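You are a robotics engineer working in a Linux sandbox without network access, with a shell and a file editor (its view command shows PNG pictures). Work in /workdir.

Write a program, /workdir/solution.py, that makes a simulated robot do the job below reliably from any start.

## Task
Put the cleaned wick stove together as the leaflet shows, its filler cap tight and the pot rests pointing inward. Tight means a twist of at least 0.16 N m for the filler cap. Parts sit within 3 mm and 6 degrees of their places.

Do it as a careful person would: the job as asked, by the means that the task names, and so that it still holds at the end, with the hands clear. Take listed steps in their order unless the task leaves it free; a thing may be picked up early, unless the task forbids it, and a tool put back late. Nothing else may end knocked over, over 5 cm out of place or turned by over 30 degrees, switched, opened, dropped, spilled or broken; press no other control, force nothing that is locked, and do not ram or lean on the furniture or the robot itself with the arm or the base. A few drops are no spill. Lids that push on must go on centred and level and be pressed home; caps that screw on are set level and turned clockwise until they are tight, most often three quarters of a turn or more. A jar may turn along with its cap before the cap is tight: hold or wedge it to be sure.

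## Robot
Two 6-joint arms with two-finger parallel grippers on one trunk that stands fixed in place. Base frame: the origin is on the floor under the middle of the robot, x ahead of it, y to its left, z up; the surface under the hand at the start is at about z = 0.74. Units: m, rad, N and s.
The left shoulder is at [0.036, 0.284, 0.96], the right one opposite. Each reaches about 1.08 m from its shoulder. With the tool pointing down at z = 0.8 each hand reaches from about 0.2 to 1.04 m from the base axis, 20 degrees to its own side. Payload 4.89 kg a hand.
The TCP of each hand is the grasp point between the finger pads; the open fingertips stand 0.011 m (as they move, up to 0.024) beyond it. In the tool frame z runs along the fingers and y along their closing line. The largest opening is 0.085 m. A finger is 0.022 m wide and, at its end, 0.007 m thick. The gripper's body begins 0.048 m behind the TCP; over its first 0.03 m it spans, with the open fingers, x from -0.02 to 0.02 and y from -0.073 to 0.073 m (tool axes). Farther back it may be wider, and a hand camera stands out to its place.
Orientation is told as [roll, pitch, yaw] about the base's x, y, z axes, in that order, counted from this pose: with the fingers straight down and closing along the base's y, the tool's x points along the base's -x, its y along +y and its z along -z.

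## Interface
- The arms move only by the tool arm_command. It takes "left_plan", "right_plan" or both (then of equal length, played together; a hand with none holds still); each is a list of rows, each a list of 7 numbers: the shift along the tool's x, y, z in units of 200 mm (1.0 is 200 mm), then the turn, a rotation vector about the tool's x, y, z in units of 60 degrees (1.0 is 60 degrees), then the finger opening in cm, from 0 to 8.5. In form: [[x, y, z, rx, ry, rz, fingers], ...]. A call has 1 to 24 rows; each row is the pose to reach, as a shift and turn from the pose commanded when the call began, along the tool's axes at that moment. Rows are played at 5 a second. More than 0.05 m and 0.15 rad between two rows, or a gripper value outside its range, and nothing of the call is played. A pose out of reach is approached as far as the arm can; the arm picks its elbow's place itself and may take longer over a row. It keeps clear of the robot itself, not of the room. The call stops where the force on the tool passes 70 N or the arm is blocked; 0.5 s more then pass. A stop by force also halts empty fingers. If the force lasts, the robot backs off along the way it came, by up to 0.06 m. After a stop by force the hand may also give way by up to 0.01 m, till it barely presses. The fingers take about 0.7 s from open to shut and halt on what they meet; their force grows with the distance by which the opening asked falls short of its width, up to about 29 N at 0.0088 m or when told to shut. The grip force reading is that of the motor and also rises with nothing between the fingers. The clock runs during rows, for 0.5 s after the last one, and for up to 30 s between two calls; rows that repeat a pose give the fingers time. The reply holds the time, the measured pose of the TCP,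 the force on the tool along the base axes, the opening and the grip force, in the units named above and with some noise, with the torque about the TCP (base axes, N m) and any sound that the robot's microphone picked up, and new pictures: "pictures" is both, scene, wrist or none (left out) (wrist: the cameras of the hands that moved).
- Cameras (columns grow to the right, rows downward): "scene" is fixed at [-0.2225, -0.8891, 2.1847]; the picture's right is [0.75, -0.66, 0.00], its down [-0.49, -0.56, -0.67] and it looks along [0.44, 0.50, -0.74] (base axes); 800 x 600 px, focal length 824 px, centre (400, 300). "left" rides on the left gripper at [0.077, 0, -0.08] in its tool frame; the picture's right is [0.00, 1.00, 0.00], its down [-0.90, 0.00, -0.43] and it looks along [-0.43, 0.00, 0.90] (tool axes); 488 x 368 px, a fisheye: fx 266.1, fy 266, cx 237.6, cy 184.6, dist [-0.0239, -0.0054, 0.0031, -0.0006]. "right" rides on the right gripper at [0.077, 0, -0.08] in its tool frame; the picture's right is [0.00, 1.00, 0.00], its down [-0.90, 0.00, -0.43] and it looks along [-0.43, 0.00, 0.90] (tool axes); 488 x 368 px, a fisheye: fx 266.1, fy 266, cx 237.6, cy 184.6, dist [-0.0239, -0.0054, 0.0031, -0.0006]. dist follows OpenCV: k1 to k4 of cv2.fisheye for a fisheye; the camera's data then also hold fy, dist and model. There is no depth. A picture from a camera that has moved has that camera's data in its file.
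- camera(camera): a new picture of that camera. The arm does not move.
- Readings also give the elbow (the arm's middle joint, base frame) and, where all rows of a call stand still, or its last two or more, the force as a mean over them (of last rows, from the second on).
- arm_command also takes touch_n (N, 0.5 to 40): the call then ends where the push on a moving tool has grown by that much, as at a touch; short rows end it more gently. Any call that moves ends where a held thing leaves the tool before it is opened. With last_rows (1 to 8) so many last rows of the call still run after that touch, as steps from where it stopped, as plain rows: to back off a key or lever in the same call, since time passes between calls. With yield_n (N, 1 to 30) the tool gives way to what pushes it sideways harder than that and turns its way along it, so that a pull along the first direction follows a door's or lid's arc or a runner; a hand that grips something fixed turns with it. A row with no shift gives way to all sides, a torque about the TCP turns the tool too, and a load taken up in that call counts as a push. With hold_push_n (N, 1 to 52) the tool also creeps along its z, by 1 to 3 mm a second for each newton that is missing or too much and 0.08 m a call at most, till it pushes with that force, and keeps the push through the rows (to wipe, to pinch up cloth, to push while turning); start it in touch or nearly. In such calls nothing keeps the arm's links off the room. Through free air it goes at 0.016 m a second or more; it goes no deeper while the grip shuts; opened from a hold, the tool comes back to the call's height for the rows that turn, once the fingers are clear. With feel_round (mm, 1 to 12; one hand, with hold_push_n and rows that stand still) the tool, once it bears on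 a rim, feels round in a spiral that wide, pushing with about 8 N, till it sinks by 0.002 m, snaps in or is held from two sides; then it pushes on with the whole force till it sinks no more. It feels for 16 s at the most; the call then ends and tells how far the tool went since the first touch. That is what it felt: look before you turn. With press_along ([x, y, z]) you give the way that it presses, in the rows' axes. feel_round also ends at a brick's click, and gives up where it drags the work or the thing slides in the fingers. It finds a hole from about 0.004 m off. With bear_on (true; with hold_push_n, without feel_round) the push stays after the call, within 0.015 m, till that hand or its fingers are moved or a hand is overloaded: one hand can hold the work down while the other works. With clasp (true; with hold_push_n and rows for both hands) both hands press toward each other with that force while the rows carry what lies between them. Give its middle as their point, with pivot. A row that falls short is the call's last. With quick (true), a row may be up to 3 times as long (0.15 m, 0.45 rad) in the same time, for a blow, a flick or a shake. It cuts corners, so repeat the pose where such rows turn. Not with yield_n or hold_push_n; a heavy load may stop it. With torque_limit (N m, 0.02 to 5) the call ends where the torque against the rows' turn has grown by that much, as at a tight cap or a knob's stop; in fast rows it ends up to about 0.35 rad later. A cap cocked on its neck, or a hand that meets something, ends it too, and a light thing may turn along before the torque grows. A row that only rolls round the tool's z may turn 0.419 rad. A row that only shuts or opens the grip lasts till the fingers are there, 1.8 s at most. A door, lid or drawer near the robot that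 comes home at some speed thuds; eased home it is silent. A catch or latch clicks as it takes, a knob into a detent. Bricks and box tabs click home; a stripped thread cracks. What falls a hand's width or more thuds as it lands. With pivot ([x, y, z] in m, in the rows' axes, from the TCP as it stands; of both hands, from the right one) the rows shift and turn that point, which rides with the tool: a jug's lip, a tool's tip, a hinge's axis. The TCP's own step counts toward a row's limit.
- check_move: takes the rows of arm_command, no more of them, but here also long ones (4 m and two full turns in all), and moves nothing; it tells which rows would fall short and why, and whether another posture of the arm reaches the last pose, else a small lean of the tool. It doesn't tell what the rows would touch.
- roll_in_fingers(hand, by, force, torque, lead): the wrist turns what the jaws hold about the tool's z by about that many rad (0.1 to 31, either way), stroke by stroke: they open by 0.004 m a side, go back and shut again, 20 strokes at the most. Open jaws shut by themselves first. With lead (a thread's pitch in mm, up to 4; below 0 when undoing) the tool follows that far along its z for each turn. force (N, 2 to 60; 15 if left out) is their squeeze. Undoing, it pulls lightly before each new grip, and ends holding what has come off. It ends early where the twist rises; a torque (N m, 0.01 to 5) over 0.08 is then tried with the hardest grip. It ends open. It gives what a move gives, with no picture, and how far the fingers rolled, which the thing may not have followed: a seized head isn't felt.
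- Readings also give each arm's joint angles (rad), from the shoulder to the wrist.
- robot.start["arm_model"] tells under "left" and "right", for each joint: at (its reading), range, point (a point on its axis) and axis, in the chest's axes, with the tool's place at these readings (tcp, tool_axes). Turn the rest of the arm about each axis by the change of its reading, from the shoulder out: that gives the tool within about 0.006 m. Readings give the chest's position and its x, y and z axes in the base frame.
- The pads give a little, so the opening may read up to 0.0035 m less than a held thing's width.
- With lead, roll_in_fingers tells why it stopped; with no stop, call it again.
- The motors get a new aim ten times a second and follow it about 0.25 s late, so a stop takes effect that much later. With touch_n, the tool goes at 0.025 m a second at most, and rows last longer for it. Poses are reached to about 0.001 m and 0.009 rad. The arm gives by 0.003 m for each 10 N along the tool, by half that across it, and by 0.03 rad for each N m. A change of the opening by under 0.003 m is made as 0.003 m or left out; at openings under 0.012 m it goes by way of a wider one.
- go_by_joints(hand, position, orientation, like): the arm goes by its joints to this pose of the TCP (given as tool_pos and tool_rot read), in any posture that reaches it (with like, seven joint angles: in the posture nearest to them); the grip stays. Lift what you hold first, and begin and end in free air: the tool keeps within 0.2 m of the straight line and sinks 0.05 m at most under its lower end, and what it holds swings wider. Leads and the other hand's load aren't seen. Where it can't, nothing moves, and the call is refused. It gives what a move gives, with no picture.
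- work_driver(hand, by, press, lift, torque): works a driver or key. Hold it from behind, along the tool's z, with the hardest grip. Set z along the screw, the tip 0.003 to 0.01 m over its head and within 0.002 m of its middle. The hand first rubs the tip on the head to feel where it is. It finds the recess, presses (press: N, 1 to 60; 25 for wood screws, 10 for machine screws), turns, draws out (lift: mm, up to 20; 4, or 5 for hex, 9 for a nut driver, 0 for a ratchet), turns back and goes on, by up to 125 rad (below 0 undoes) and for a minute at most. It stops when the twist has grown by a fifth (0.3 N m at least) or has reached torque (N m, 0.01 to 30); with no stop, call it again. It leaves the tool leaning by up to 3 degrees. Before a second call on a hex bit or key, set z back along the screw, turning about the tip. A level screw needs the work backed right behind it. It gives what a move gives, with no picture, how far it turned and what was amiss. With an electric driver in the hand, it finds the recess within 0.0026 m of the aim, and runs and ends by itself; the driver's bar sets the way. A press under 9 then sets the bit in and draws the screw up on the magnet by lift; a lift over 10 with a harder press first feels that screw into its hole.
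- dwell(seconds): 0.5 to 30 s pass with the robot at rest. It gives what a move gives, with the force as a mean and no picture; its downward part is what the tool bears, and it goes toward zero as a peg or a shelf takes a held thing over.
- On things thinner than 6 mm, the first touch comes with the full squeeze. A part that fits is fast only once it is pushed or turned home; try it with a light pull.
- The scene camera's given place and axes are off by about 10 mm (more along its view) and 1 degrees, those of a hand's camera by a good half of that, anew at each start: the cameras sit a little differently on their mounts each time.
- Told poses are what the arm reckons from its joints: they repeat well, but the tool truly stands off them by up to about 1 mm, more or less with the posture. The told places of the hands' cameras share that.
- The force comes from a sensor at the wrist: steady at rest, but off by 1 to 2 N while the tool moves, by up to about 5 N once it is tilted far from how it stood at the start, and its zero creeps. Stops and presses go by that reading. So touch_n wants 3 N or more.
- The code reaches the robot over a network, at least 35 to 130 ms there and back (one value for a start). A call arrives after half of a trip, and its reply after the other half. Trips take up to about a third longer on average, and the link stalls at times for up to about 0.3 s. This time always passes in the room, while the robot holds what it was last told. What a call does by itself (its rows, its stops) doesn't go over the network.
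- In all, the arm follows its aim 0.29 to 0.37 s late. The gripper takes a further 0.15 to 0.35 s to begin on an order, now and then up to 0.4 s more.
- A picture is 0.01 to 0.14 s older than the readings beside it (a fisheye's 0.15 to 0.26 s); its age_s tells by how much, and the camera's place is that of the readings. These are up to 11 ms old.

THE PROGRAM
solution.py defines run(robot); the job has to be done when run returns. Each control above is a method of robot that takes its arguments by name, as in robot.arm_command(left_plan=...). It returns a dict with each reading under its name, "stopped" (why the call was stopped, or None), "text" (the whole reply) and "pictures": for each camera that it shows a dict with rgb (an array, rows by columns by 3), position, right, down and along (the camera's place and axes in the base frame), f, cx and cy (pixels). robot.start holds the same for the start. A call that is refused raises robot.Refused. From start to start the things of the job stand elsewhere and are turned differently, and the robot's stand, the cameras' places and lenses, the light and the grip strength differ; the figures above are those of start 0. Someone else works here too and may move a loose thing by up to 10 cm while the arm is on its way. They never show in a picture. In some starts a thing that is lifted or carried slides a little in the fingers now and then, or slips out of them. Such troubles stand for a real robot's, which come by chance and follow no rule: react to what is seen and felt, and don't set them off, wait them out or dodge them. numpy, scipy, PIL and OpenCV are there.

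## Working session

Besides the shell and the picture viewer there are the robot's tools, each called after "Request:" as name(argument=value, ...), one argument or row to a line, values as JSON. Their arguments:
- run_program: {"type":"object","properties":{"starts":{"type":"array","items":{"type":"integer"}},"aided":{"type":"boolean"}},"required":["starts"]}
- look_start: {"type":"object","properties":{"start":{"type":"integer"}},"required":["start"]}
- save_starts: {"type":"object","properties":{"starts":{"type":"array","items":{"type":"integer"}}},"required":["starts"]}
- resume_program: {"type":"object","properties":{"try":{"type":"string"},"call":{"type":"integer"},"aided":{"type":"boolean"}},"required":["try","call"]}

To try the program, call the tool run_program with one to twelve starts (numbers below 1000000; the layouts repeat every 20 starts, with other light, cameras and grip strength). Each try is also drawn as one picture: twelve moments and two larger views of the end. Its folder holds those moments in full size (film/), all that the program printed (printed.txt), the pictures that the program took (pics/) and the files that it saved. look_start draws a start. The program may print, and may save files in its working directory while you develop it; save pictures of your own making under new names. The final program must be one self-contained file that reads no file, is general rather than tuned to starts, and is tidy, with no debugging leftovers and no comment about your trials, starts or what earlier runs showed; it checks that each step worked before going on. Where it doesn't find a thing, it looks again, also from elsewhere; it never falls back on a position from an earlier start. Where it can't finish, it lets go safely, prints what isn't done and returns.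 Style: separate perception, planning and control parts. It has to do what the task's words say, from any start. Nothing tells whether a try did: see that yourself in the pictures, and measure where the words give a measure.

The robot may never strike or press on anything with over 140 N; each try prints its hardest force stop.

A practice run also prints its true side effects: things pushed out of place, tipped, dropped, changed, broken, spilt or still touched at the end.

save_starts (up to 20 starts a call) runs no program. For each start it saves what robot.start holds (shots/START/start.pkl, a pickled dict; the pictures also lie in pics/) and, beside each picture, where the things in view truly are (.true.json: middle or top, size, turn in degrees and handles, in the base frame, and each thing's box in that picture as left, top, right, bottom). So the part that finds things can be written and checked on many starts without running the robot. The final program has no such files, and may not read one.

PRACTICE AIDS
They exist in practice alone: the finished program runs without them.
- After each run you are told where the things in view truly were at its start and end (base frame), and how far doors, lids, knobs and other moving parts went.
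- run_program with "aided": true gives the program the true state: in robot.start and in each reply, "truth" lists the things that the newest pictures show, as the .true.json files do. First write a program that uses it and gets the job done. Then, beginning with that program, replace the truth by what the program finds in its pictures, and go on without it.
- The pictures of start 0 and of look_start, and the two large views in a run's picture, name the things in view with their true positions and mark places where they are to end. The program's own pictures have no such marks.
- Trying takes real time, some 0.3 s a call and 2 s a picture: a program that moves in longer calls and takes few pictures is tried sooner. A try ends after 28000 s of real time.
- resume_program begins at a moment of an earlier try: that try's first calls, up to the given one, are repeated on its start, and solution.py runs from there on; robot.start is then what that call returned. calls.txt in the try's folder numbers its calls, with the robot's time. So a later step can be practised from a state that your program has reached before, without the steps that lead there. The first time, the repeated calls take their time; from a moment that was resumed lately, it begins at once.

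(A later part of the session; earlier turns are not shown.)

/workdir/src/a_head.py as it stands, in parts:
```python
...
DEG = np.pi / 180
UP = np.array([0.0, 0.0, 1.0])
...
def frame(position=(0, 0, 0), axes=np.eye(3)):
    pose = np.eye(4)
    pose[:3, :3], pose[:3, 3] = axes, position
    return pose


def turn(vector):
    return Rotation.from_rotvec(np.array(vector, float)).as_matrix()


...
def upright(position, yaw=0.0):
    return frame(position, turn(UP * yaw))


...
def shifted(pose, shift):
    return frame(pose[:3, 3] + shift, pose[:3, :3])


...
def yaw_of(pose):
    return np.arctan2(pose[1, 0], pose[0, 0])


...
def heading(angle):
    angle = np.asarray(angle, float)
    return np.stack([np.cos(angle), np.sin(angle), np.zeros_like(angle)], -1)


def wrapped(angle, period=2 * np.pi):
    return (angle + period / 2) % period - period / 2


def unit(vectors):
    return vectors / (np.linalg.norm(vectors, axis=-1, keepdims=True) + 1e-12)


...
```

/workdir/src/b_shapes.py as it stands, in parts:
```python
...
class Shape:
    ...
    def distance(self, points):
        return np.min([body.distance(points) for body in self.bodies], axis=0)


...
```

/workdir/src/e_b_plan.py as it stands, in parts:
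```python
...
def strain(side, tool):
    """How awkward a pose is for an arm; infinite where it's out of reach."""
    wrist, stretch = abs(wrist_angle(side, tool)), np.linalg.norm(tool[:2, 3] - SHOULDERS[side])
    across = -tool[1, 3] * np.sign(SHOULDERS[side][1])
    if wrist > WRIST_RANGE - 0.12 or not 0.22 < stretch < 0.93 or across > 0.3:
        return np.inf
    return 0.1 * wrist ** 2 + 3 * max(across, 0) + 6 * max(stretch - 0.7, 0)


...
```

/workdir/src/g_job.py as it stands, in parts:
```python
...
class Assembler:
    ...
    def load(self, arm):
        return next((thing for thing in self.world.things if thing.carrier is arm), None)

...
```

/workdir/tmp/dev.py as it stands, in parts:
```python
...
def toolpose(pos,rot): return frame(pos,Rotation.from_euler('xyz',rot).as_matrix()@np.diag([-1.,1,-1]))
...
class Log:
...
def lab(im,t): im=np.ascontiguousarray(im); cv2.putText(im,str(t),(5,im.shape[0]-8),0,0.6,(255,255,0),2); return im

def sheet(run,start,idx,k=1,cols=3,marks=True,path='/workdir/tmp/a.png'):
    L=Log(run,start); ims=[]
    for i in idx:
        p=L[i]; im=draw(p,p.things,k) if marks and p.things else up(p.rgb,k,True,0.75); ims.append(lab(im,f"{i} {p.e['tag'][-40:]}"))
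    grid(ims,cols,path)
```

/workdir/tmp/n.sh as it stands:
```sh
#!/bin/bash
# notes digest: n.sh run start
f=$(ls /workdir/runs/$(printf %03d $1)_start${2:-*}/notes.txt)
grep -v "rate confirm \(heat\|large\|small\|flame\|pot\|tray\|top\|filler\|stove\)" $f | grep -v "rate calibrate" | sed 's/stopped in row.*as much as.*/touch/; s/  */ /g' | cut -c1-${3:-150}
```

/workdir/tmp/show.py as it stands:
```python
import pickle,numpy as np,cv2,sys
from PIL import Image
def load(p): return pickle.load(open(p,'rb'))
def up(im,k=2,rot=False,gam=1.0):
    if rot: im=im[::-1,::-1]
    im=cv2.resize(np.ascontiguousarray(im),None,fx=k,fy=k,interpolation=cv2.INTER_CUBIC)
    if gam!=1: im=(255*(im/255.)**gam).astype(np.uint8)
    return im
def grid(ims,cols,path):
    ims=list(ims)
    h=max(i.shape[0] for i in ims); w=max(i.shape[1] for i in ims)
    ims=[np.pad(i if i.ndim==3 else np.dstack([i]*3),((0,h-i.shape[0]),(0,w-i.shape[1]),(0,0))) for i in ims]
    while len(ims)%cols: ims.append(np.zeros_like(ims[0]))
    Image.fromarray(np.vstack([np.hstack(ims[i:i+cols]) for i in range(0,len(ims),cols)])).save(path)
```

```bash
cd /workdir; for s in 1 2 8; do echo == $s; tmp/n.sh 18 $s 250| tail -6; done; tail -5 runs/018_start8/calls.txt | cut -c1-600; for s in 0 4; do echo == $s;  tmp/n.sh 18 $s | grep -B8 -A8 SETBACK; done
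```

```text
== 1
 65.5 r118/16 c28 p11 stop right [ 660.2 174.5 1019.5 0.2 6.8 0.1] w 85.30 F [ 0.5 -0.1 0.1] Tz 0.00 ['right hand out of reach, approached as far as the arm can: row 3 (row 3: joint 3 at its end (1 is at the shoulder); short by 0.016 m and 0.105 rad)
 65.5 r118/16 c28 p11 SETBACK the right hand didn't get where it should: out of reach
 69.4 r125/17 c31 p12 stop right [ 660.6 174.5 1020.9 0.1 6.5 0.2] w 85.30 F [ 0.5 -0.3 -0.3] Tz 0.01 ['right hand out of reach, approached as far as the arm can: row 3 (row 3: joint 3 at its end (1 is at the shoulder); short by 0.017 m and 0.105 rad
 69.4 r125/17 c31 p12 SETBACK the right hand didn't get where it should: out of reach
 73.4 r132/18 c34 p13 stop right [ 661.3 174.3 1021.7 0.2 6.6 -0.3] w 85.30 F [ 0. -0.1 0.8] Tz -0.01 ['right hand out of reach, approached as far as the arm can: row 3 (row 3: joint 3 at its end (1 is at the shoulder); short by 0.017 m and 0.105 rad
 73.4 r132/18 c34 p13 SETBACK the right hand didn't get where it should: out of reach
== 2
 66.0 r122/17 c28 p11 stop right [ 671.8 86.2 1019.5 0.1 19.6 0.1] w 85.20 F [0. 0.1 0.2] Tz 0.00 ['right hand out of reach, approached as far as the arm can: row 5 (row 5: joint 3 at its end (1 is at the shoulder); short by 0.015 m and 0.087 rad)']
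 66.0 r122/17 c28 p11 SETBACK the right hand didn't get where it should: out of reach
 70.9 r132/18 c31 p12 stop right [ 671.8 85.7 1019. 0. 19.8 -0.3] w 85.20 F [ 0.3 -0.5 0.1] Tz -0.01 ['right hand out of reach, approached as far as the arm can: row 5 (row 5: joint 3 at its end (1 is at the shoulder); short by 0.014 m and 0.087 rad)
 70.9 r132/18 c31 p12 SETBACK the right hand didn't get where it should: out of reach
 75.8 r141/19 c34 p13 stop right [ 668.9 89. 1022.3 -0.1 19.5 0. ] w 85.20 F [ 0.5 -0.4 0. ] Tz 0.00 ['right hand out of reach, approached as far as the arm can: row 5 (row 5: joint 3 at its end (1 is at the shoulder); short by 0.015 m and 0.105 rad)
 75.8 r141/19 c34 p13 SETBACK the right hand didn't get where it should: out of reach
== 8
 65.9 r122/17 c28 p11 stop right [ 631.4 130.2 1019. 0.6 21.3 0.2] w 85.10 F [ 0. -1.1 -0.7] Tz -0.06 ['right hand out of reach, approached as far as the arm can: row 5 (row 5: joint 3 at its end (1 is at the shoulder); short by 0.011 m and 0.052 rad
 65.9 r122/17 c28 p11 SETBACK the right hand didn't get where it should: out of reach
 70.7 r129/18 c31 p12 stop right [ 631.4 129.5 1018.9 0.2 21.5 -0.3] w 85.10 F [-0.6 -0.6 -0.3] Tz -0.03 ['right hand out of reach, approached as far as the arm can: row 5 (row 5: joint 3 at its end (1 is at the shoulder); short by 0.011 m and 0.052 
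 70.7 r129/18 c31 p12 SETBACK the right hand didn't get where it should: out of reach
 75.7 r139/19 c34 p13 stop right [ 630.7 130.4 1019.6 0.6 21.6 -0. ] w 85.10 F [-0.2 -0.7 -0.6] Tz -0.05 ['right hand out of reach, approached as far as the arm can: row 5 (row 5: joint 3 at its end (1 is at the shoulder); short by 0.011 m and 0.052 
 75.7 r139/19 c34 p13 SETBACK the right hand didn't get where it should: out of reach
31 70.7 s arm_command
32 72.7 s arm_command
33 72.7 s camera
34 75.7 s arm_command
35 80.6 s arm_command
== 0
 596.6 r1051/38 c299 p76 rate follow_held pot rest [648.4 -77.1 961.2 -0.9 -0.9 -59.9] 0.55
 596.6 r1051/38 c299 p76 rate follow_held pot rest [648.7 -77.6 960.3 -0.7 -0.7 -59.8] 0.55
 596.6 r1051/38 c299 p76 rate follow_held pot rest [648.4 -76.8 951.9 -0.9 -1.4 -59.6] 0.33
 596.6 r1052/38 c299 p76 rate follow_tank stove tank [611.3 -13.6 740.6 0. -0. 0.6] 0.67
 603.8 r1065/38 c303 p76 stop left [648.8 -77.3 966.6 0.1 0.5 -59.5] w 14.00 F [0.3 0.4 1.1] Tz 0.04 touch
 603.8 r1066/38 c304 p77 rate follow_held pot rest [649.1 -77.4 934.9 0.9 0.1 -59.4] 0.41
 603.8 r1066/38 c304 p77 rate follow_held pot rest [649.1 -77.3 935.2 0.3 -2. -59.6] 0.38
 603.8 r1066/38 c304 p77 rate follow_held pot rest [649.1 -77.3 926.2 0.6 1. -58.7] 0.26
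 603.8 r1066/38 c304 p77 SETBACK the pot rest isn't held as it should be
 621.2 r1098/39 c309 p77 stop left [ 419.7 -129.2 771.5 -0.8 0.5 -59.4] w 14.00 F [0. 0. 1.3] Tz 0.02 touch
 640.3 r1122/40 c318 p80 rate follow_tank stove tank [611.9 -14.3 741.3 0. -0. 0.8] 0.74
 640.3 r1123/41 c318 p80 plan pot rest right [ 419.7 -129.7 771.8 0.1 -0.1 120.7] 0.32
 647.7 r1133/41 c320 p81 rate follow_tank stove tank [612. -13.5 740.6 0. -0. 0.4] 0.74
 664.8 r1154/41 c328 p83 rate follow_held pot rest [ 421.2 -128.2 759.5 0.8 -0.4 -59.7] 0.65
 671.3 r1166/41 c331 p84 rate follow_held pot rest [ 539.3 -13.9 987. -0.2 -0.5 -179.8] 0.61
 671.3 r1166/42 c331 p84 rate follow_tank stove tank [612.1 -14. 741.3 0. -0. 0.6] 0.77
 675.0 r1174/42 c334 p85 rate follow_held pot rest [ 539.1 -14.3 960.8 0.3 0.7 -179.5] 0.62
== 4
 301.3 r496/31 c128 p26 stop right [492.3 26.9 843.7 -0.1 -0.2 -16.7] w 34.10 F [-0.2 0.1 0. ] Tz -0.15 stopped in row 12 (right hand): the torque gre
 318.2 r525/31 c139 p26 stop right [491.3 27.6 844.8 0.3 -0.1 37. ] w 33.50 F [ 0.6 1. -0.2] Tz -0.13 stopped in row 2 (right hand): the torque grew b
 349.2 r590/31 c158 p27 rate follow_tank stove tank [592.6 33.3 740.6 0. -0. 2.8] 0.62
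 349.2 r590/31 c158 p27 rate check_seated filler cap [492.1 28.3 812.4 -0.3 -0.3 2.8] 0.60
 349.2 r590/31 c158 p27 seated filler cap 0.27 -0.14 0.39 0.60
 349.2 r590/31 c158 p27 rate check_seated filler cap [492.1 28.3 812.4 -0.3 -0.3 2.8] 0.60
 349.2 r591/32 c158 p27 plan small burner sleeve right [ 534.8 -169.4 811.8 -0.1 0.1 30. ] 0.13
 352.7 r596/32 c160 p28 rate follow_tank stove tank [593.5 33.6 740.9 0. -0. 2.9] 0.71
 360.4 r607/32 c163 p29 SETBACK the small burner sleeve isn't where it was
 367.9 r621/32 c169 p32 rate follow_tank stove tank [593.2 33.4 740.5 0. -0. 3. ] 0.71
 367.9 r623/34 c169 p32 found small burner sleeve [ 564.7 -224.4 744.1 -0. -0. -0. ] 0.68
 367.9 r623/34 c169 p32 plan small burner sleeve right [ 564.7 -224.4 811.5 -0. -0. -0. ] 0.14
 372.4 r629/34 c171 p33 rate follow_tank stove tank [593.9 33.7 740.4 0. -0. 2.9] 0.72
 388.4 r656/34 c179 p35 rate follow_held small burner sleeve [ 564.4 -224. 764.5 0.1 -0.1 -0. ] 0.63
 392.2 r665/34 c181 p36 rate follow_held small burner sleeve [593.8 33.2 985.2 0.3 0.7 3. ] 0.64
 392.2 r665/34 c181 p36 rate follow_tank stove tank [592.5 33.8 740.1 0. -0. 3. ] 0.71
 399.4 r680/35 c184 p37 rate follow_held small burner sleeve [591.8 33.5 874.4 -0.3 -1.2 2.9] 0.55
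--
 626.1 r1085/43 c315 p76 rate follow_tank stove tank [592.1 33.1 740.8 0. -0. 3.4] 0.72
 626.1 r1085/43 c315 p76 rate check_seated pot rest [632.5 -26.9 935.3 0.9 0.4 -56.3] 0.65
 626.1 r1085/43 c315 p76 seated pot rest 0.84 -0.61 0.76 0.65
 626.1 r1085/43 c315 p76 rate check_seated pot rest [632.5 -26.9 935.3 0.9 0.4 -56.3] 0.65
 626.1 r1085/43 c315 p76 plan pot rest left [620.9 228.5 775.7 0.3 0.1 -4.4] 0.81
 629.9 r1090/44 c317 p77 rate follow_tank stove tank [591.6 33.2 740.8 0. -0. 3.2] 0.67
 647.3 r1114/44 c325 p79 rate follow_held pot rest [620.9 227.9 764.7 0. -0.1 -4.6] 0.61
 648.7 r1116/44 c326 p79 stop left [621.1 227.3 916.9 0.2 0.3 -4. ] w 0.00 F [ 0.5 0.9 -0.2] Tz -0.02 stopped in row 4 (left hand): the held thing lef
 648.7 r1116/44 c326 p79 SETBACK the part slipped out of the fingers
 655.6 r1127/45 c332 p82 rate follow_tank stove tank [591.9 33.2 740.6 0. -0. 3.4] 0.70
 655.6 r1128/46 c332 p82 found pot rest [650.4 226.1 743.7 0. 0. -33.7] 0.65
 655.6 r1128/46 c332 p82 plan pot rest left [522.4 233.9 775.4 0.2 -0.4 0.3] 0.60
 661.1 r1134/47 c334 p83 rate follow_tank stove tank [591.7 33.1 741. 0. -0. 3.4] 0.63
 678.1 r1156/47 c342 p85 rate follow_held pot rest [ 523.7 234.3 764.2 1.4 0.8 -179.4] 0.59
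 681.7 r1165/47 c344 p86 rate follow_held pot rest [ 517.3 28.6 982.5 -7.2 0.8 -176.4] 0.59
 681.7 r1165/47 c344 p86 rate follow_tank stove tank [591.7 33.5 741.1 0. -0. 3.3] 0.69
 685.5 r1172/47 c347 p87 rate follow_held pot rest [ 518.8 29.9 961.4 -0.5 0.3 -176.9] 0.58
```

View /workdir/runs/018_start4/film.png

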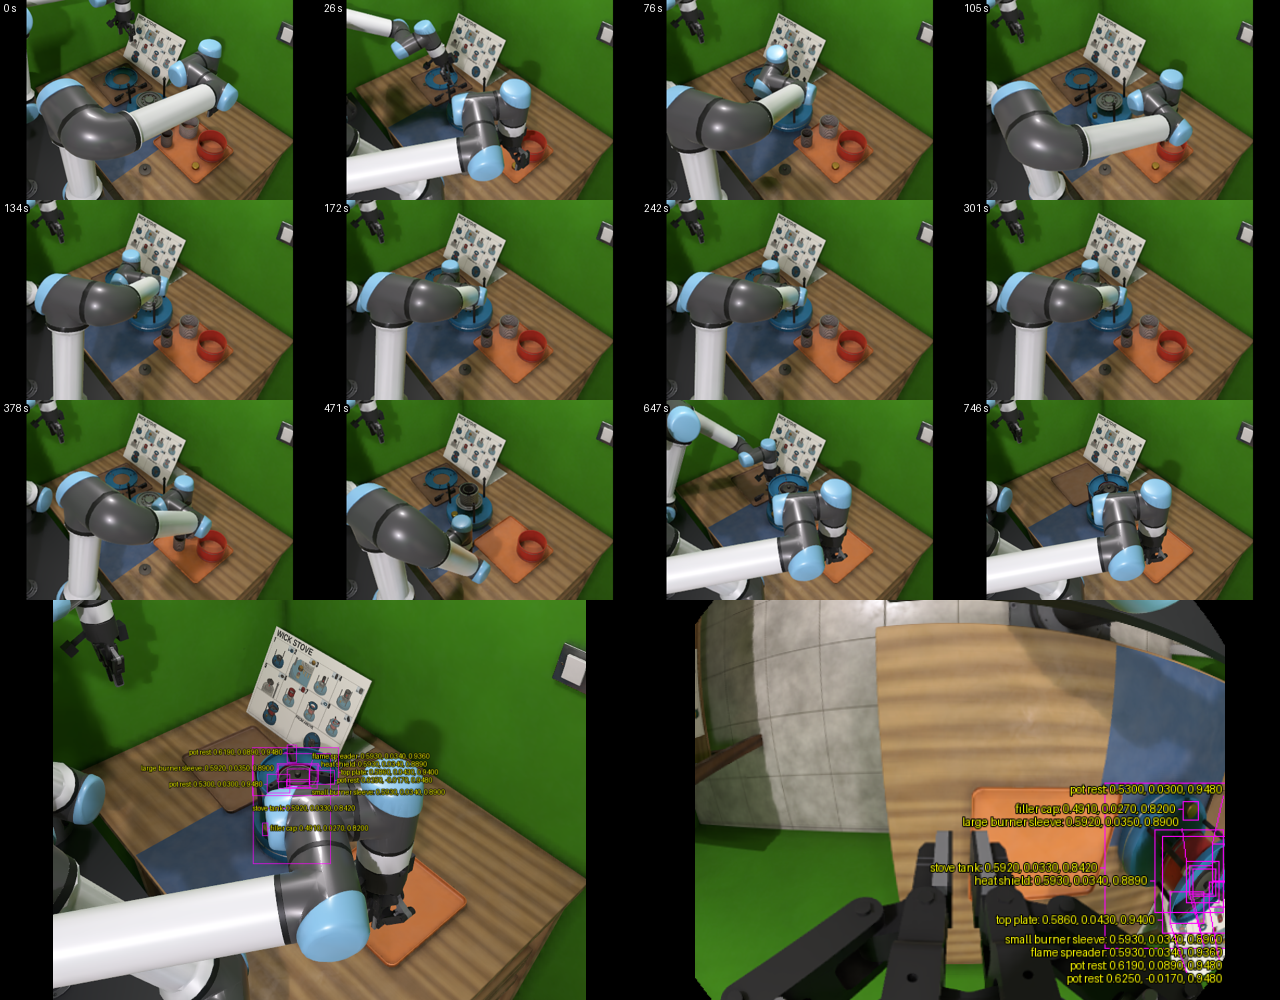

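```bash
cd /workdir; python3 - <<'E'
import pickle,numpy as np
np.set_printoptions(precision=3,suppress=True)
for s in (0,1):
    S=pickle.load(open(f'shots/{s}/start.pkl','rb'))
    print([k for k in S.keys()]); print(S['chest position'],S['chest axes'])
    if s==0: print(S['arm_model']); print(S['right_joint angles'])
for s in range(20):
    S=pickle.load(open(f'shots/{s}/start.pkl','rb')); print(np.array(S['chest position']),np.array(S['left_tool_pos']),np.array(S['right_tool_pos']), S['right_tool_rot'])
E
head -c 700 shots/0/pics/*scene.true.json
```

```text
['stopped', 'text', 't', 'left_tool_pos', 'left_tool_rot', 'left_wrist_force', 'left_ft_torque', 'left_grip_width', 'left_grasp_force', 'left_joint angles', 'left_elbow', 'right_tool_pos', 'right_tool_rot', 'right_wrist_force', 'right_ft_torque', 'right_grip_width', 'right_grasp_force', 'right_joint angles', 'right_elbow', 'chest position', 'chest axes', 'pictures', 'arm_model']
[0.0, -0.0002, 0.9599] [[1.0, -0.0004, 0.0], [0.0004, 1.0, 0.0], [0.0, 0.0, 1.0]]
{'left': {'at': [0.17069, 0.00349, 0.0, 1.65457, 1.65841, 1.5708, 0.17069], 'range': [[-2.96706, 2.96706], [-1.65806, 1.95477], [0.0, 0.0], [0.03491, 2.86234], [-1.15192, 4.76475], [-2.96706, 2.96706], [-3.05433, 3.05433]], 'point': [[0.06, 0.42, 0.0], [0.0366, 0.284, 0.0], [0.0366, 0.284, 0.0], [0.0603, 0.4128, 0.425], [0.4451, 0.3465, 0.3908], [0.4235, 0.2213, 0.3908], [0.5221, 0.2043, 0.2909]], 'axis': [[0.0, 0.0, -1.0], [0.1699, 0.9855, 0.0], [0.0, 0.0, 0.0], [0.1699, 0.9855, 0.0], [-0.1699, -0.9855, 0.0], [0.9855, -0.1699, 0.0004], [-0.0004, 0.0001, 1.0]], 'slides': [False, False, False, False, False, False, False], 'tcp': [0.5222, 0.2043, 0.1488], 'tool_axes': [[-1.0, 0.0, -0.0004], [0.0, 1.0, -0.0001], [0.0004, -0.0001, -1.0]]}, 'right': {'at': [-0.13491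, 0.08273, 0.0, 1.82561, 1.90869, 1.57115, -0.13439], 'range': [[-2.96706, 2.96706], [-1.65806, 1.95477], [0.0, 0.0], [0.03491, 2.86234], [-1.15192, 4.76475], [-2.96706, 2.96706], [-3.05433, 3.05433]], 'point': [[0.06, -0.42, 0.0], [0.0786, -0.2833, 0.0], [0.0786, -0.2833, 0.0], [0.0957, -0.4178, 0.4235], [0.4623, -0.4676, 0.2937], [0.4794, -0.3417, 0.2937], [0.5785, -0.3552, 0.1938]], 'axis': [[0.0, 0.0, 1.0], [0.1345, 0.9909, 0.0], [0.0, 0.0, 0.0], [0.1345, 0.9909, 0.0], [-0.1345, -0.9909, 0.0], [-0.9909, 0.1345, -0.0004], [0.0003, -0.0004, -1.0]], 'slides': [False, False, False, False, False, False, False], 'tcp': [0.5785, -0.3553, 0.0517], 'tool_axes': [[-1.0, 0.0006, -0.0003], [0.0006, 1.0, -0.0004], [0.0003, -0.0004, -1.0]]}}
[-0.134, 0.082, 0.0, 1.826, 1.909, 1.571, -0.134]
['stopped', 'text', 't', 'left_tool_pos', 'left_tool_rot', 'left_wrist_force', 'left_ft_torque', 'left_grip_width', 'left_grasp_force', 'left_joint angles', 'left_elbow', 'right_tool_pos', 'right_tool_rot', 'right_wrist_force', 'right_ft_torque', 'right_grip_width', 'right_grasp_force', 'right_joint angles', 'right_elbow', 'chest position', 'chest axes', 'pictures', 'arm_model']
[-0.0, -0.0001, 0.9599] [[1.0, -0.0004, 0.0], [0.0004, 1.0, 0.0], [0.0, 0.0, 1.0]]
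[ 0.   -0.    0.96] [0.522 0.204 1.109] [ 0.579 -0.355  1.012] [0.0, 0.0, -0.001]
[-0.   -0.    0.96] [0.588 0.342 1.102] [ 0.557 -0.064  1.082] [0.002, 0.0, -0.002]
[0.   0.   0.96] [0.505 0.326 1.091] [ 0.643 -0.246  1.074] [0.0, 0.0, 0.0]
[ 0.   -0.    0.96] [0.56  0.237 1.049] [ 0.52  -0.209  1.053] [0.0, 0.0, 0.0]
[-0.    0.    0.96] [0.656 0.297 1.08 ] [ 0.591 -0.298  1.063] [0.0, 0.0, -0.002]
[ 0.   -0.    0.96] [0.572 0.217 1.066] [ 0.65  -0.34   1.071] [0.0, 0.0, 0.0]
[-0.   -0.    0.96] [0.57  0.281 1.028] [ 0.547 -0.123  1.097] [0.002, -0.002, -0.002]
[ 0.   -0.    0.96] [0.579 0.285 1.04 ] [ 0.594 -0.153  1.111] [0.0, 0.0, 0.0]
[-0.   -0.    0.96] [0.529 0.39  1.059] [ 0.546 -0.123  1.117] [-0.001, 0.002, -0.002]
[-0.    0.    0.96] [0.555 0.237 1.01 ] [ 0.641 -0.24   1.049] [0.0, 0.0, 0.0]
[-0.    0.    0.96] [0.631 0.221 1.078] [ 0.495 -0.263  1.048] [0.0, 0.0, 0.002]
[ 0.   -0.    0.96] [0.656 0.43  1.033] [ 0.636 -0.167  1.067] [0.0, 0.0, 0.0]
[ 0.   -0.    0.96] [0.653 0.236 1.029] [ 0.555 -0.339  1.101] [0.0, 0.0, -0.001]
[ 0.   -0.    0.96] [0.635 0.178 1.014] [ 0.621 -0.304  1.107] [0.0, 0.0, 0.0]
[-0.   -0.    0.96] [0.549 0.405 1.094] [ 0.553 -0.087  1.097] [0.002, -0.002, -0.002]
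[-0.    0.    0.96] [0.601 0.333 1.039] [ 0.575 -0.176  1.05 ] [0.0, 0.0, 0.0]
[-0.   -0.    0.96] [0.663 0.29  1.026] [ 0.666 -0.256  1.074] [0.0, 0.002, 0.0]
[-0.    0.    0.96] [0.531 0.178 1.032] [ 0.667 -0.313  1.062] [0.0, -0.002, 0.0]
[0.   0.   0.96] [0.525 0.344 1.056] [ 0.544 -0.135  1.048] [0.0, 0.0, 0.0]
[0.   0.   0.96] [0.614 0.379 1.023] [ 0.536 -0.162  1.025] [0.0, 0.0, -0.002]
{"time_s": 0.0, "things": [{"name": "stove tank", "centre": [0.611, -0.013, 0.842], "size": [0.246, 0.246, 0.205], "yaw": -90.0, "tilt": 0, "foot_top_z": [0.74, 0.945], "box": [362, 236, 473, 343]}, {"name": "small burner sleeve", "centre": [0.533, -0.22, 0.784], "size": [0.057, 0.057, 0.08], "yaw": 180.0, "tilt": 0, "foot_top_z": [0.744, 0.824], "box": [443, 383, 472, 408]}, {"name": "large burner sleeve", "centre": [0.665, -0.238, 0.784], "size": [0.095, 0.095, 0.08], "yaw": 180.0, "tilt": 0, "foot_top_z": [0.744, 0.824], "box": [488, 365, 529, 387]}, {"name": "flame spreader", "centre": [0.394, -0.27, 0.753], "size": [0.058, 0.058, 0.027], "yaw": -114.0, "tilt": 0, "foot_top_z": [0.74, 0.
```

```bash
cd /workdir; cat > src/e_a_paths.py <<'E'
# ======================================================================================
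# Planning: hand poses and paths
# ======================================================================================

DOWN = frame(axes=np.diag([-1.0, 1.0, -1.0]))
SIDES = {"left": 1, "right": -1}
CAMERA_PLACE = np.array([0.077, 0.0, -0.08])
CAMERA_AXIS = np.array([-0.43, 0.0, 0.90])


def hand_down(position, yaw=0.0):
    return upright(position, yaw) @ DOWN


def lean_and_yaw(tool):
    """Splits a tool's orientation into a turn about the vertical and a lean that follows it."""
    along = -tool[:3, 2]
    lean = unit(np.cross(UP, along)) * np.arccos(np.clip(along[2], -1, 1))
    return lean, yaw_of(frame(axes=turn(-lean)) @ tool @ DOWN)


class Posture:
    """How an arm stands, elbow up, when its tool is at a pose; the sizes are those of the arm's model."""

    TOOL_LENGTH, WRIST_LENGTH, WRIST_ASIDE, REACH, ROLL_RANGE = 0.242, 0.1, 0.134, 0.817, 3.05

    def __init__(self, side, tool):
        self.foot = np.array([0.06, 0.42 * SIDES[side], 0.96])
        wrist = tool[:3, 3] - self.TOOL_LENGTH * tool[:3, 2]
        x, y, _ = wrist - self.foot
        self.bearing = np.arctan2(y, x) + SIDES[side] * np.arcsin(min(self.WRIST_ASIDE / np.hypot(x, y), 1))
        across = heading(self.bearing + np.pi / 2)
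        link = np.cross(tool[:3, 2], across)
        self.bend = np.linalg.norm(link)
        self.roll = np.arctan2(-link @ tool[:3, 1], -link @ tool[:3, 0])
        self.forearm_end = wrist - self.WRIST_LENGTH * unit(link) + SIDES[side] * self.WRIST_ASIDE * across
        self.stretch = np.linalg.norm(self.forearm_end - self.foot)
        self.joints = np.array([wrist, wrist - self.WRIST_LENGTH * unit(link), self.forearm_end])

    @property
    def strain(self):
        """How awkward the posture is; infinite where the arm can't take it."""
        if abs(self.roll) > self.ROLL_RANGE - 0.12 or not 0.2 < self.stretch < self.REACH - 0.012 or self.bend < 0.4:
            return np.inf
        return 0.1 * self.roll ** 2 + 8 * max(self.stretch - 0.68, 0)


def strain(side, *tools):
    return sum(Posture(side, tool).strain for tool in tools) / len(tools)


def within_reach(side, tool):
    """The pose, drawn toward the arm as far as it takes to reach it."""
    posture = Posture(side, tool)
    while posture.stretch > Posture.REACH - 0.025:
        tool = shifted(tool, -0.01 * heading(posture.bearing))
        posture = Posture(side, tool)
    return tool


def straight_path(side, start, goal, pace, turn_pace):
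    """Poses on the line from start to goal; the wrist turns the way that stays within its range."""
    (lean, yaw), (last_lean, last_yaw) = lean_and_yaw(start), lean_and_yaw(goal)
    first, last = Posture(side, start), Posture(side, goal)
    about = last.roll + last.bearing - first.roll - first.bearing
    swing = about + wrapped(last_yaw - yaw - about)
    shift, bend = goal[:3, 3] - start[:3, 3], last_lean - lean
    count = int(max(np.linalg.norm(shift) / pace, (abs(swing) + np.linalg.norm(bend)) / turn_pace)) + 1
    return [frame(start[:3, 3] + k * shift, turn(lean + k * bend) @ turn(UP * (yaw + k * swing))) @ DOWN
            for k in np.arange(1, count + 1) / count]


def view_of(point, distance, yaw=0.0, pitch=0.0):
    """The tool pose whose camera looks at the point from that distance."""
    axes = turn(UP * yaw) @ turn([0, pitch, 0]) @ DOWN[:3, :3]
    return frame(point - axes @ (CAMERA_PLACE + distance * CAMERA_AXIS), axes)


E
cat > tmp/t_post.py <<'E'
exec(open('tmp/dev.py').read())
import pickle
for s in range(4):
    S=pickle.load(open(f'shots/{s}/start.pkl','rb'))
    for side in SIDES:
        P=Posture(side,toolpose(S[side+'_tool_pos'],S[side+'_tool_rot'])); j=S[side+'_joint angles']
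        print(side,'%.3f %.3f %.3f'%(P.bearing,P.roll,P.stretch),j,np.sqrt(.425**2+.392**2+2*.425*.392*np.cos(j[3])))
for p,r in (((.6602,.1745,1.0195),6.8),((.6718,.0862,1.0195),19.6),((.6314,.1302,1.019),21.3)): print(Posture('right',toolpose(p,(0,r*DEG,0))).stretch)
print(Posture('left',hand_down((.5,.3,1),1.0)).roll,Posture('left',hand_down((.5,.3,1),0)).roll)
E
sed -i 's/SHOULDERS/SIDES/g; s/np.sign(SIDES\[\([a-z.]*\)\]\[1\])/SIDES[\1]/g' src/*.py; python3 tmp/t_post.py; grep -n "SIDES" src/*
```

```text
left -0.171 0.171 0.554 [0.171, 0.003, 0.0, 1.655, 1.658, 1.571, 0.171] 0.5534125759050867
right -0.136 0.135 0.500 [-0.134, 0.082, 0.0, 1.826, 1.909, 1.571, -0.134] 0.5001751314990264
left 0.107 -0.109 0.567 [-0.106, 0.063, 0.0, 1.609, 1.672, 1.571, -0.108] 0.5670649278063294
right 0.400 -0.402 0.615 [0.4, 0.253, 0.0, 1.436, 1.691, 1.569, 0.401] 0.6156843706456038
left 0.090 -0.090 0.501 [-0.091, -0.129, 0.0, 1.824, 1.696, 1.571, -0.091] 0.5008194749986883
right 0.068 -0.068 0.608 [0.068, 0.251, 0.0, 1.463, 1.714, 1.571, 0.068] 0.6083890330388796
left -0.096 0.096 0.531 [0.096, 0.08, 0.0, 1.728, 1.81, 1.571, 0.096] 0.5311536643864669
right 0.162 -0.162 0.512 [0.162, 0.014, 0.0, 1.787, 1.801, 1.571, 0.162] 0.5126498400535965
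0.8163982471658767
0.8166384011954357
0.8170413920626349
0.9680370749591887 -0.03196292504081127
src/e_a_paths.py:6:SIDES = {"left": 1, "right": -1}
src/e_a_paths.py:28:        self.foot = np.array([0.06, 0.42 * SIDES[side], 0.96])
src/e_a_paths.py:31:        self.bearing = np.arctan2(y, x) + SIDES[side] * np.arcsin(min(self.WRIST_ASIDE / np.hypot(x, y), 1))
src/e_a_paths.py:36:        self.forearm_end = wrist - self.WRIST_LENGTH * unit(link) + SIDES[side] * self.WRIST_ASIDE * across
src/e_b_plan.py:69:    wrist, stretch = abs(wrist_angle(side, tool)), np.linalg.norm(tool[:2, 3] - SIDES[side])
src/e_b_plan.py:70:    across = -tool[1, 3] * SIDES[side]
src/e_b_plan.py:112:        for side, seat in itertools.product(SIDES, seats):
src/g_job.py:13:        self.arms = {side: Arm(robot, side) for side in SIDES}
src/g_job.py:38:        y = 0.45 * SIDES[arm.side]
src/g_job.py:67:            yaw *= SIDES[arm.side]
src/g_job.py:81:        sign, middle = SIDES[side], self.world.tank.position[1]
src/g_job.py:99:        for side in SIDES:
src/g_job.py:286:        for side in SIDES:
```

```bash
cd /workdir; python3 - <<'E'
import json,glob,numpy as np
for s in range(20):
    T={}
    for f in glob.glob(f'/workdir/shots/{s}/pics/*.true.json'):
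        for t in json.load(open(f))['things']: T.setdefault(t['name'],{})[tuple(t['centre'])]=t
    g=lambda n:[np.array(c) for c in T.get(n,{})]
    tk=g('stove tank')[0]
    L=list(T.get('stove leaflet',{}).values())
    print(s,tk[:2],[int(1000*np.linalg.norm((r-tk)[:2])) for r in g('pot rest')],[int(1000*np.linalg.norm((g(n)[0]-tk)[:2])) for n in ('small burner sleeve','large burner sleeve','flame spreader','heat shield','filler cap','top plate') if g(n)],[c[:2] for c in g('brown tray')], [(l['centre'],l['size']) for l in L][:1])
print(T.keys())
E
python3 -c "
exec(open('tmp/dev.py').read())
L=Log(18,5); ims=[]
for i in range(len(L)):
    if 'pick' in L.L[i]['tag'] and 'look_from' not in L.L[i]['tag']: print(i,end=' ')
sheet(18,5,[29,36,43,50],k=2,cols=2,marks=False)
"
```

```text
0 [ 0.611 -0.013] [212, 201, 220] [221, 231, 336, 372, 420, 342] [array([0.614, 0.296])] []
1 [0.678 0.176] [237, 209, 210] [217, 217, 316, 359, 390, 349] [array([0.665, 0.492])] []
2 [0.654 0.086] [209, 196, 216] [217, 232, 324, 372, 420, 337] [array([0.665, 0.39 ])] []
3 [0.612 0.088] [208, 191, 207] [222, 232, 348, 373, 422, 332] [array([0.619, 0.387])] [([0.901, 0.338, 0.873], [0.42, 0.193, 0.265])]
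4 [0.592 0.033] [208, 196, 215] [211, 232, 341, 380, 391, 340] [array([0.618, 0.337])] [([0.89, 0.352, 0.873], [0.42, 0.193, 0.265])]
5 [0.672 0.035] [217, 197, 210] [219, 222, 284, 364, 416, 338] [array([0.665, 0.34 ])] []
6 [0.593 0.09 ] [201, 193, 217] [218, 239, 357, 377, 391, 333] [array([0.615, 0.39 ])] [([0.901, 0.367, 0.873], [0.42, 0.193, 0.265])]
7 [0.619 0.068] [230, 208, 217] [206, 226, 273, 352, 416, 349] [array([0.622, 0.383])] [([0.907, 0.428, 0.873], [0.42, 0.193, 0.265])]
8 [0.606 0.134] [212, 200, 218] [216, 229, 285, 388, 416, 341] [array([0.617, 0.442])] [([0.917, 0.41, 0.873], [0.42, 0.193, 0.265])]
9 [0.624 0.088] [215, 194, 206] [227, 229, 383, 371, 394, 335] [array([0.615, 0.39 ])] [([0.868, 0.352, 0.873], [0.42, 0.193, 0.265])]
10 [0.679 0.043] [206, 187, 203] [223, 245, 360, 383, 428, 329] [array([0.668, 0.338])] [([0.95, 0.307, 0.873], [0.42, 0.193, 0.265])]
11 [0.619 0.097] [206, 190, 208] [219, 229, 346, 370, 419, 332] [array([0.62 , 0.396])] [([0.895, 0.349, 0.873], [0.42, 0.193, 0.265])]
12 [ 0.629 -0.02 ] [214, 192, 202] [221, 220, 368, 367, 385, 333] [array([0.62 , 0.279])] [([0.919, 0.326, 0.873], [0.42, 0.193, 0.265])]
13 [ 0.654 -0.006] [201, 188, 208] [219, 234, 346, 374, 398, 329] [array([0.665, 0.29 ])] [([0.93, 0.344, 0.873], [0.42, 0.193, 0.265])]
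14 [0.618 0.132] [208, 190, 205] [213, 227, 340, 367, 434, 332] [array([0.613, 0.43 ])] [([0.897, 0.382, 0.873], [0.42, 0.193, 0.265])]
15 [0.722 0.121] [242, 218, 223] [210, 213, 296, 355, 407, 359] [array([0.713, 0.447])] [([0.996, 0.325, 0.873], [0.42, 0.193, 0.265])]
16 [0.626 0.092] [227, 199, 201] [231, 233, 306, 375, 395, 339] [array([0.616, 0.398])] [([0.9, 0.359, 0.873], [0.42, 0.193, 0.265])]
17 [0.665 0.032] [223, 209, 225] [214, 225, 315, 366, 384, 350] [array([0.669, 0.349])] []
18 [0.605 0.085] [213, 198, 214] [217, 230, 338, 371, 417, 339] [array([0.614, 0.391])] [([0.891, 0.373, 0.873], [0.42, 0.193, 0.265])]
19 [0.605 0.087] [208, 195, 214] [219, 232, 349, 373, 419, 336] [array([0.615, 0.39 ])] [([0.899, 0.447, 0.873], [0.42, 0.193, 0.265])]
dict_keys(['stove tank', 'small burner sleeve', 'large burner sleeve', 'flame spreader', 'heat shield', 'top plate', 'pot rest', 'filler cap', 'brown tray', 'orange tray', 'stove leaflet'])
22 23 29 30 36 37 43 44 50 51 59 60 66 67 73 74 80 81 
```

View /workdir/tmp/a.png

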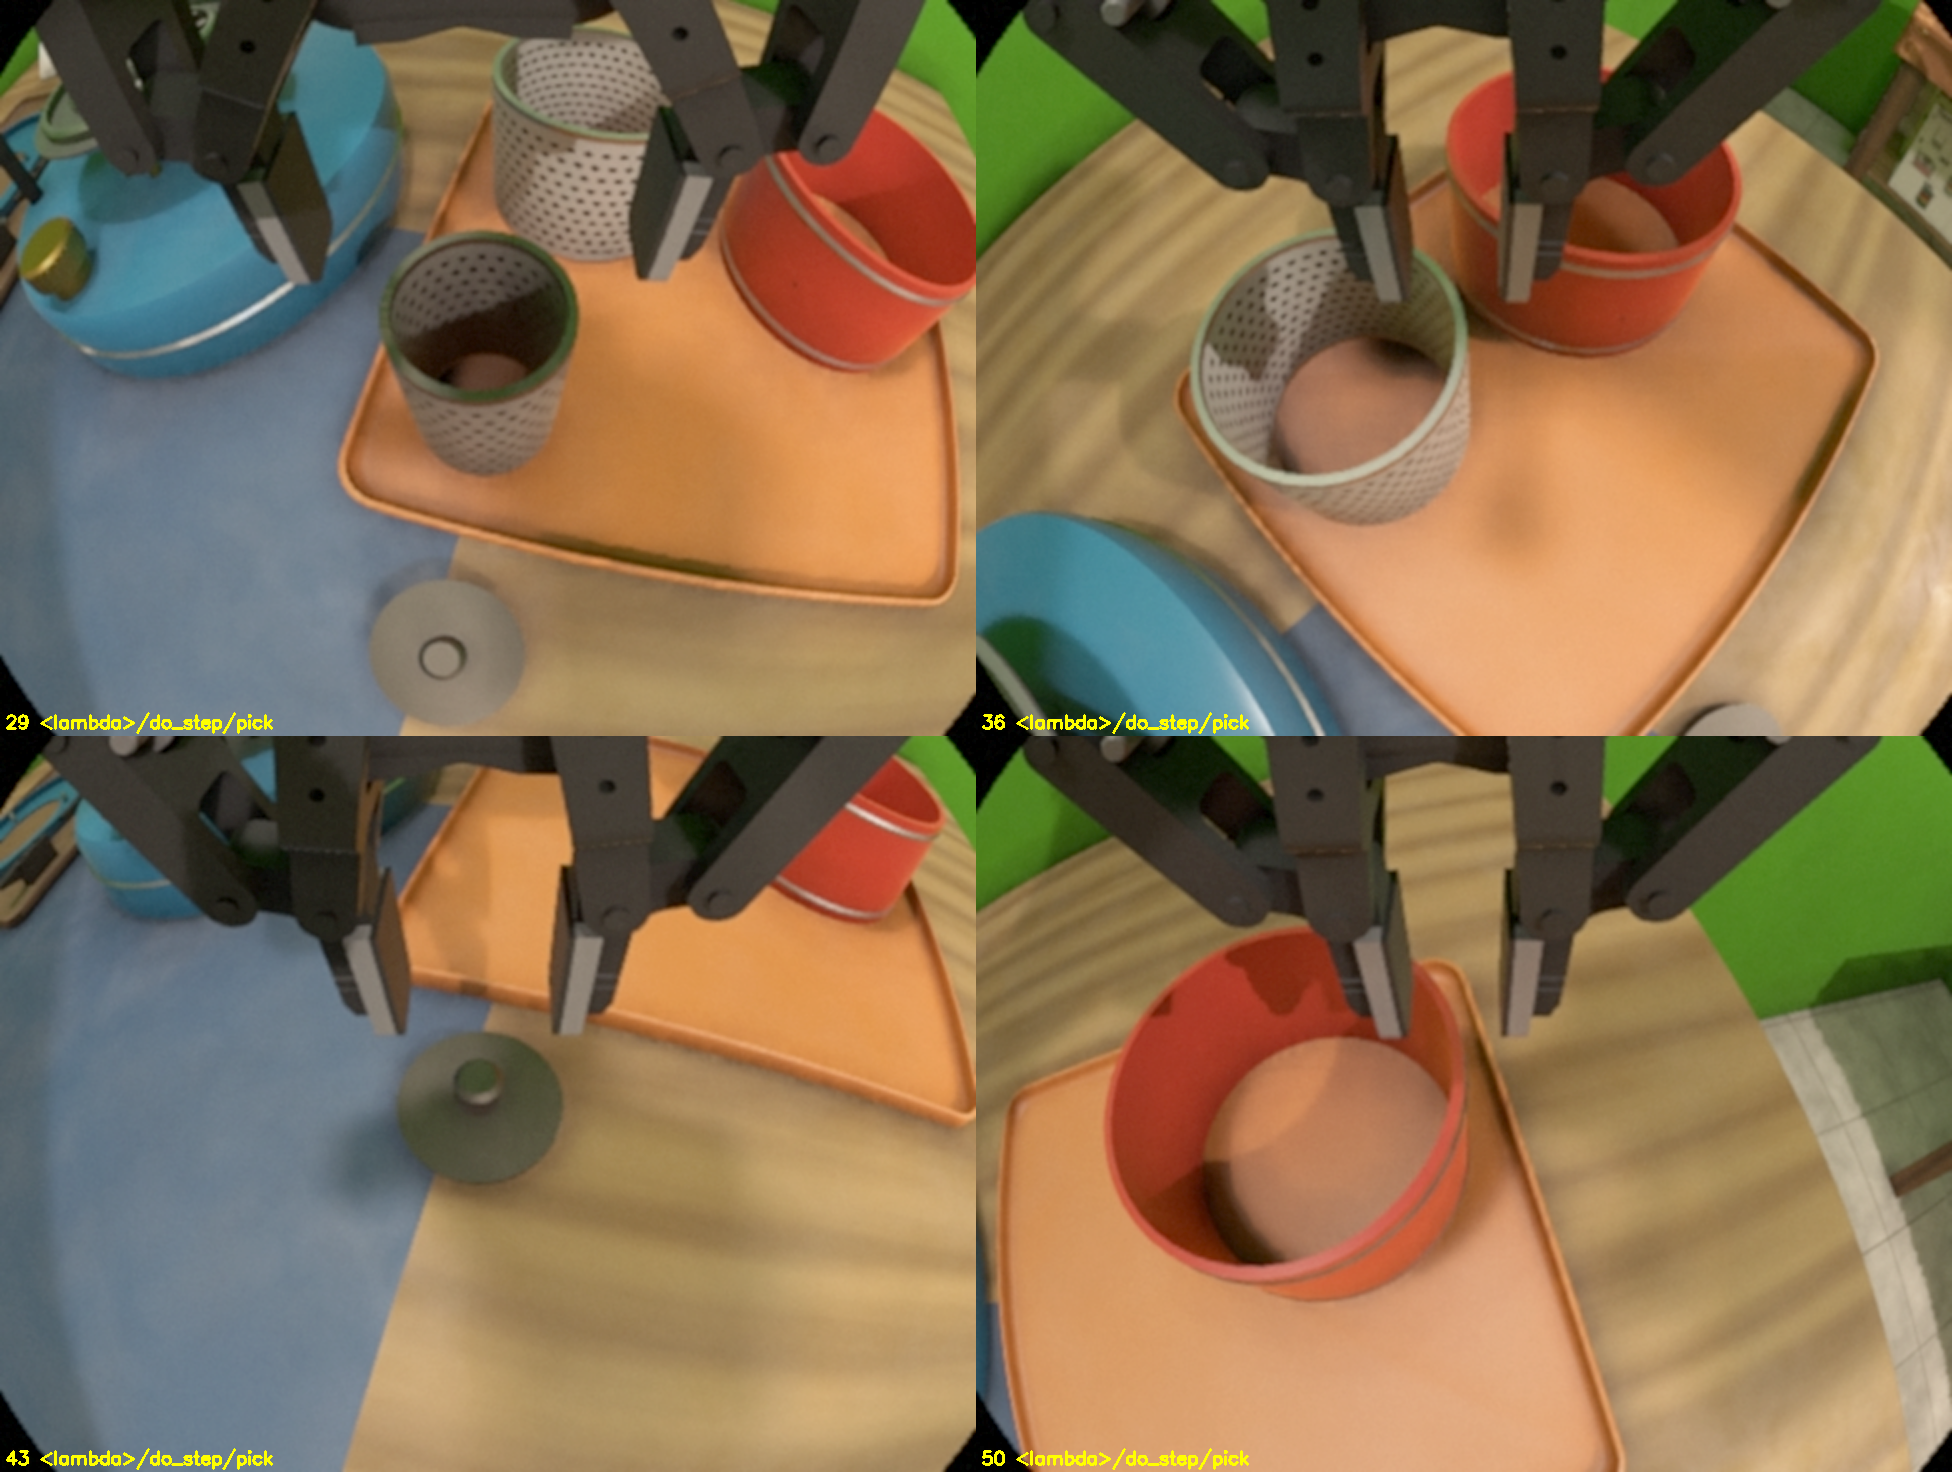

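```bash
cd /workdir; tmp/n.sh 18 4 | grep "p8[5-9] " | cut -c1-130; for s in 0 3 4 5 6 7 9; do tmp/n.sh 18 $s | grep touch | awk '{for(i=1;i<=NF;i++) if($i=="w") printf "%s ",$(i+1)}'; echo; done; for s in 0 3 4 5 6 7 9; do tmp/n.sh 18 $s | grep " seated " | awk '{printf "%s/%s/%s/%s ",$(NF-3),$(NF-2),$(NF-1),$NF}'; echo; done; python3 -c "
exec(open('tmp/dev.py').read())
L=Log(18,4); ims=[]
for i in (85,86,87,88,72,73):
    p=L[i]; ims.append(lab(cv2.resize(np.ascontiguousarray(p.rgb[::-1,::-1][60:220,165:335]),None,fx=4,fy=4,interpolation=cv2.INTER_CUBIC),i))
grid(ims,3,'tmp/a.png')
"
```

```text
 678.1 r1156/47 c342 p85 rate follow_held pot rest [ 523.7 234.3 764.2 1.4 0.8 -179.4] 0.59
 681.7 r1165/47 c344 p86 rate follow_held pot rest [ 517.3 28.6 982.5 -7.2 0.8 -176.4] 0.59
 681.7 r1165/47 c344 p86 rate follow_tank stove tank [591.7 33.5 741.1 0. -0. 3.3] 0.69
 685.5 r1172/47 c347 p87 rate follow_held pot rest [ 518.8 29.9 961.4 -0.5 0.3 -176.9] 0.58
 685.5 r1173/48 c347 p87 rate follow_tank stove tank [591.8 33.2 741.3 0. -0. 3.3] 0.63
 693.9 r1184/48 c352 p87 stop left [517. 29.8 968.4 -0.5 -5.2 2.9] w 14.00 F [1.1 0.5 1.2] Tz 0.01 touch
 693.9 r1186/48 c353 p88 rate follow_held pot rest [ 519. 30.1 936.2 0.7 1. -176.4] 0.53
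 693.9 r1186/48 c353 p88 rate follow_held pot rest [ 518.9 29.9 933.9 7.2 0.2 -176.2] 0.23
 693.9 r1186/48 c353 p88 rate follow_held pot rest [ 518.7 29.9 924.4 -0.5 -0.1 -176.4] 0.21
 693.9 r1186/48 c353 p88 rate follow_tank stove tank [591.9 33.4 741.2 0. -0. 3.2] 0.63
 698.6 r1194/48 c356 p89 rate follow_tank stove tank [591.8 33.2 741. 0. -0. 3.3] 0.63
 698.6 r1194/49 c356 p89 rate check_seated pot rest [ 519.2 29.5 934.9 0. 0.5 -177.4] 0.62
 698.6 r1194/49 c356 p89 seated pot rest 1.10 -1.53 0.73 0.62
 698.6 r1194/49 c356 p89 rate check_seated pot rest [ 519.2 29.5 934.9 0. 0.5 -177.4] 0.62
 698.6 r1194/49 c356 p89 plan pot rest left [650.7 226.4 775.7 0.3 -0.1 -33.5] 0.85
33.50 56.40 4.30 15.90 2.70 38.10 14.00 14.00 14.00 14.00 14.00 
33.60 56.40 4.10 15.50 4.30 37.90 14.00 14.00 14.00 
33.50 56.40 4.00 16.00 4.40 38.40 14.00 14.00 14.00 
33.60 56.40 4.30 16.10 3.10 37.90 13.90 13.90 13.90 
33.20 56.10 4.30 15.50 4.00 38.10 13.90 13.90 13.90 
34.00 56.40 3.70 16.10 4.40 38.00 14.00 14.00 14.00 
33.60 56.40 4.40 15.60 4.40 38.00 14.00 14.00 14.00 
0.32/-0.46/0.48/0.63 0.36/0.37/0.12/0.76 0.46/0.10/0.17/0.85 0.44/0.57/0.44/0.60 0.98/-0.20/0.52/0.82 0.44/-0.61/0.37/0.76 0.99/-2.64/1.50/0.66 0.63/-0.77/0.68/0.69 0.41/-0.89/0.82/0.53 
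0.38/-0.43/0.65/0.56 1.03/0.21/0.40/0.61 1.02/-0.14/0.47/0.70 0.97/1.64/0.64/0.49 0.75/-0.05/0.77/0.60 0.55/0.18/0.25/0.77 0.93/-1.34/1.81/0.74 0.29/-1.02/0.42/0.75 0.52/-1.42/0.34/0.77 
0.27/-0.14/0.39/0.60 1.02/0.33/0.27/0.71 0.43/0.25/0.24/0.81 1.41/1.18/0.69/0.53 0.83/0.98/2.25/0.61 0.42/0.21/0.11/0.73 0.84/-0.61/0.76/0.65 1.10/-1.53/0.73/0.62 0.33/-0.94/0.63/0.69 
0.42/-0.68/0.51/0.53 0.82/0.25/0.20/0.63 0.79/0.45/0.38/0.73 1.46/2.01/0.64/0.50 1.41/-0.10/0.59/0.64 0.94/0.30/0.17/0.78 0.59/-1.07/0.94/0.75 0.60/-1.04/0.72/0.61 0.86/-0.52/0.88/0.79 
0.31/-0.09/0.29/0.62 0.64/0.35/0.11/0.75 0.33/0.12/0.11/0.87 1.18/0.44/0.71/0.55 0.45/-0.18/0.16/0.80 0.23/-0.48/0.29/0.76 0.55/-1.34/1.14/0.70 0.17/-0.71/0.80/0.77 0.47/-1.58/0.96/0.77 
0.22/-0.06/0.15/0.56 0.53/0.16/0.19/0.70 0.81/0.13/0.26/0.79 1.17/0.93/0.64/0.52 0.18/-0.04/0.14/0.75 0.54/0.03/0.23/0.72 0.66/-0.84/0.72/0.68 0.77/-0.87/0.19/0.74 0.92/-1.12/0.95/0.71 
0.22/-0.11/0.36/0.62 0.44/0.30/0.22/0.70 0.44/0.28/0.31/0.81 1.13/1.01/0.38/0.48 0.78/-0.36/0.41/0.79 0.29/0.03/0.54/0.69 0.67/-1.09/0.78/0.70 0.52/-0.59/0.44/0.70 0.55/-1.27/0.78/0.71 
```

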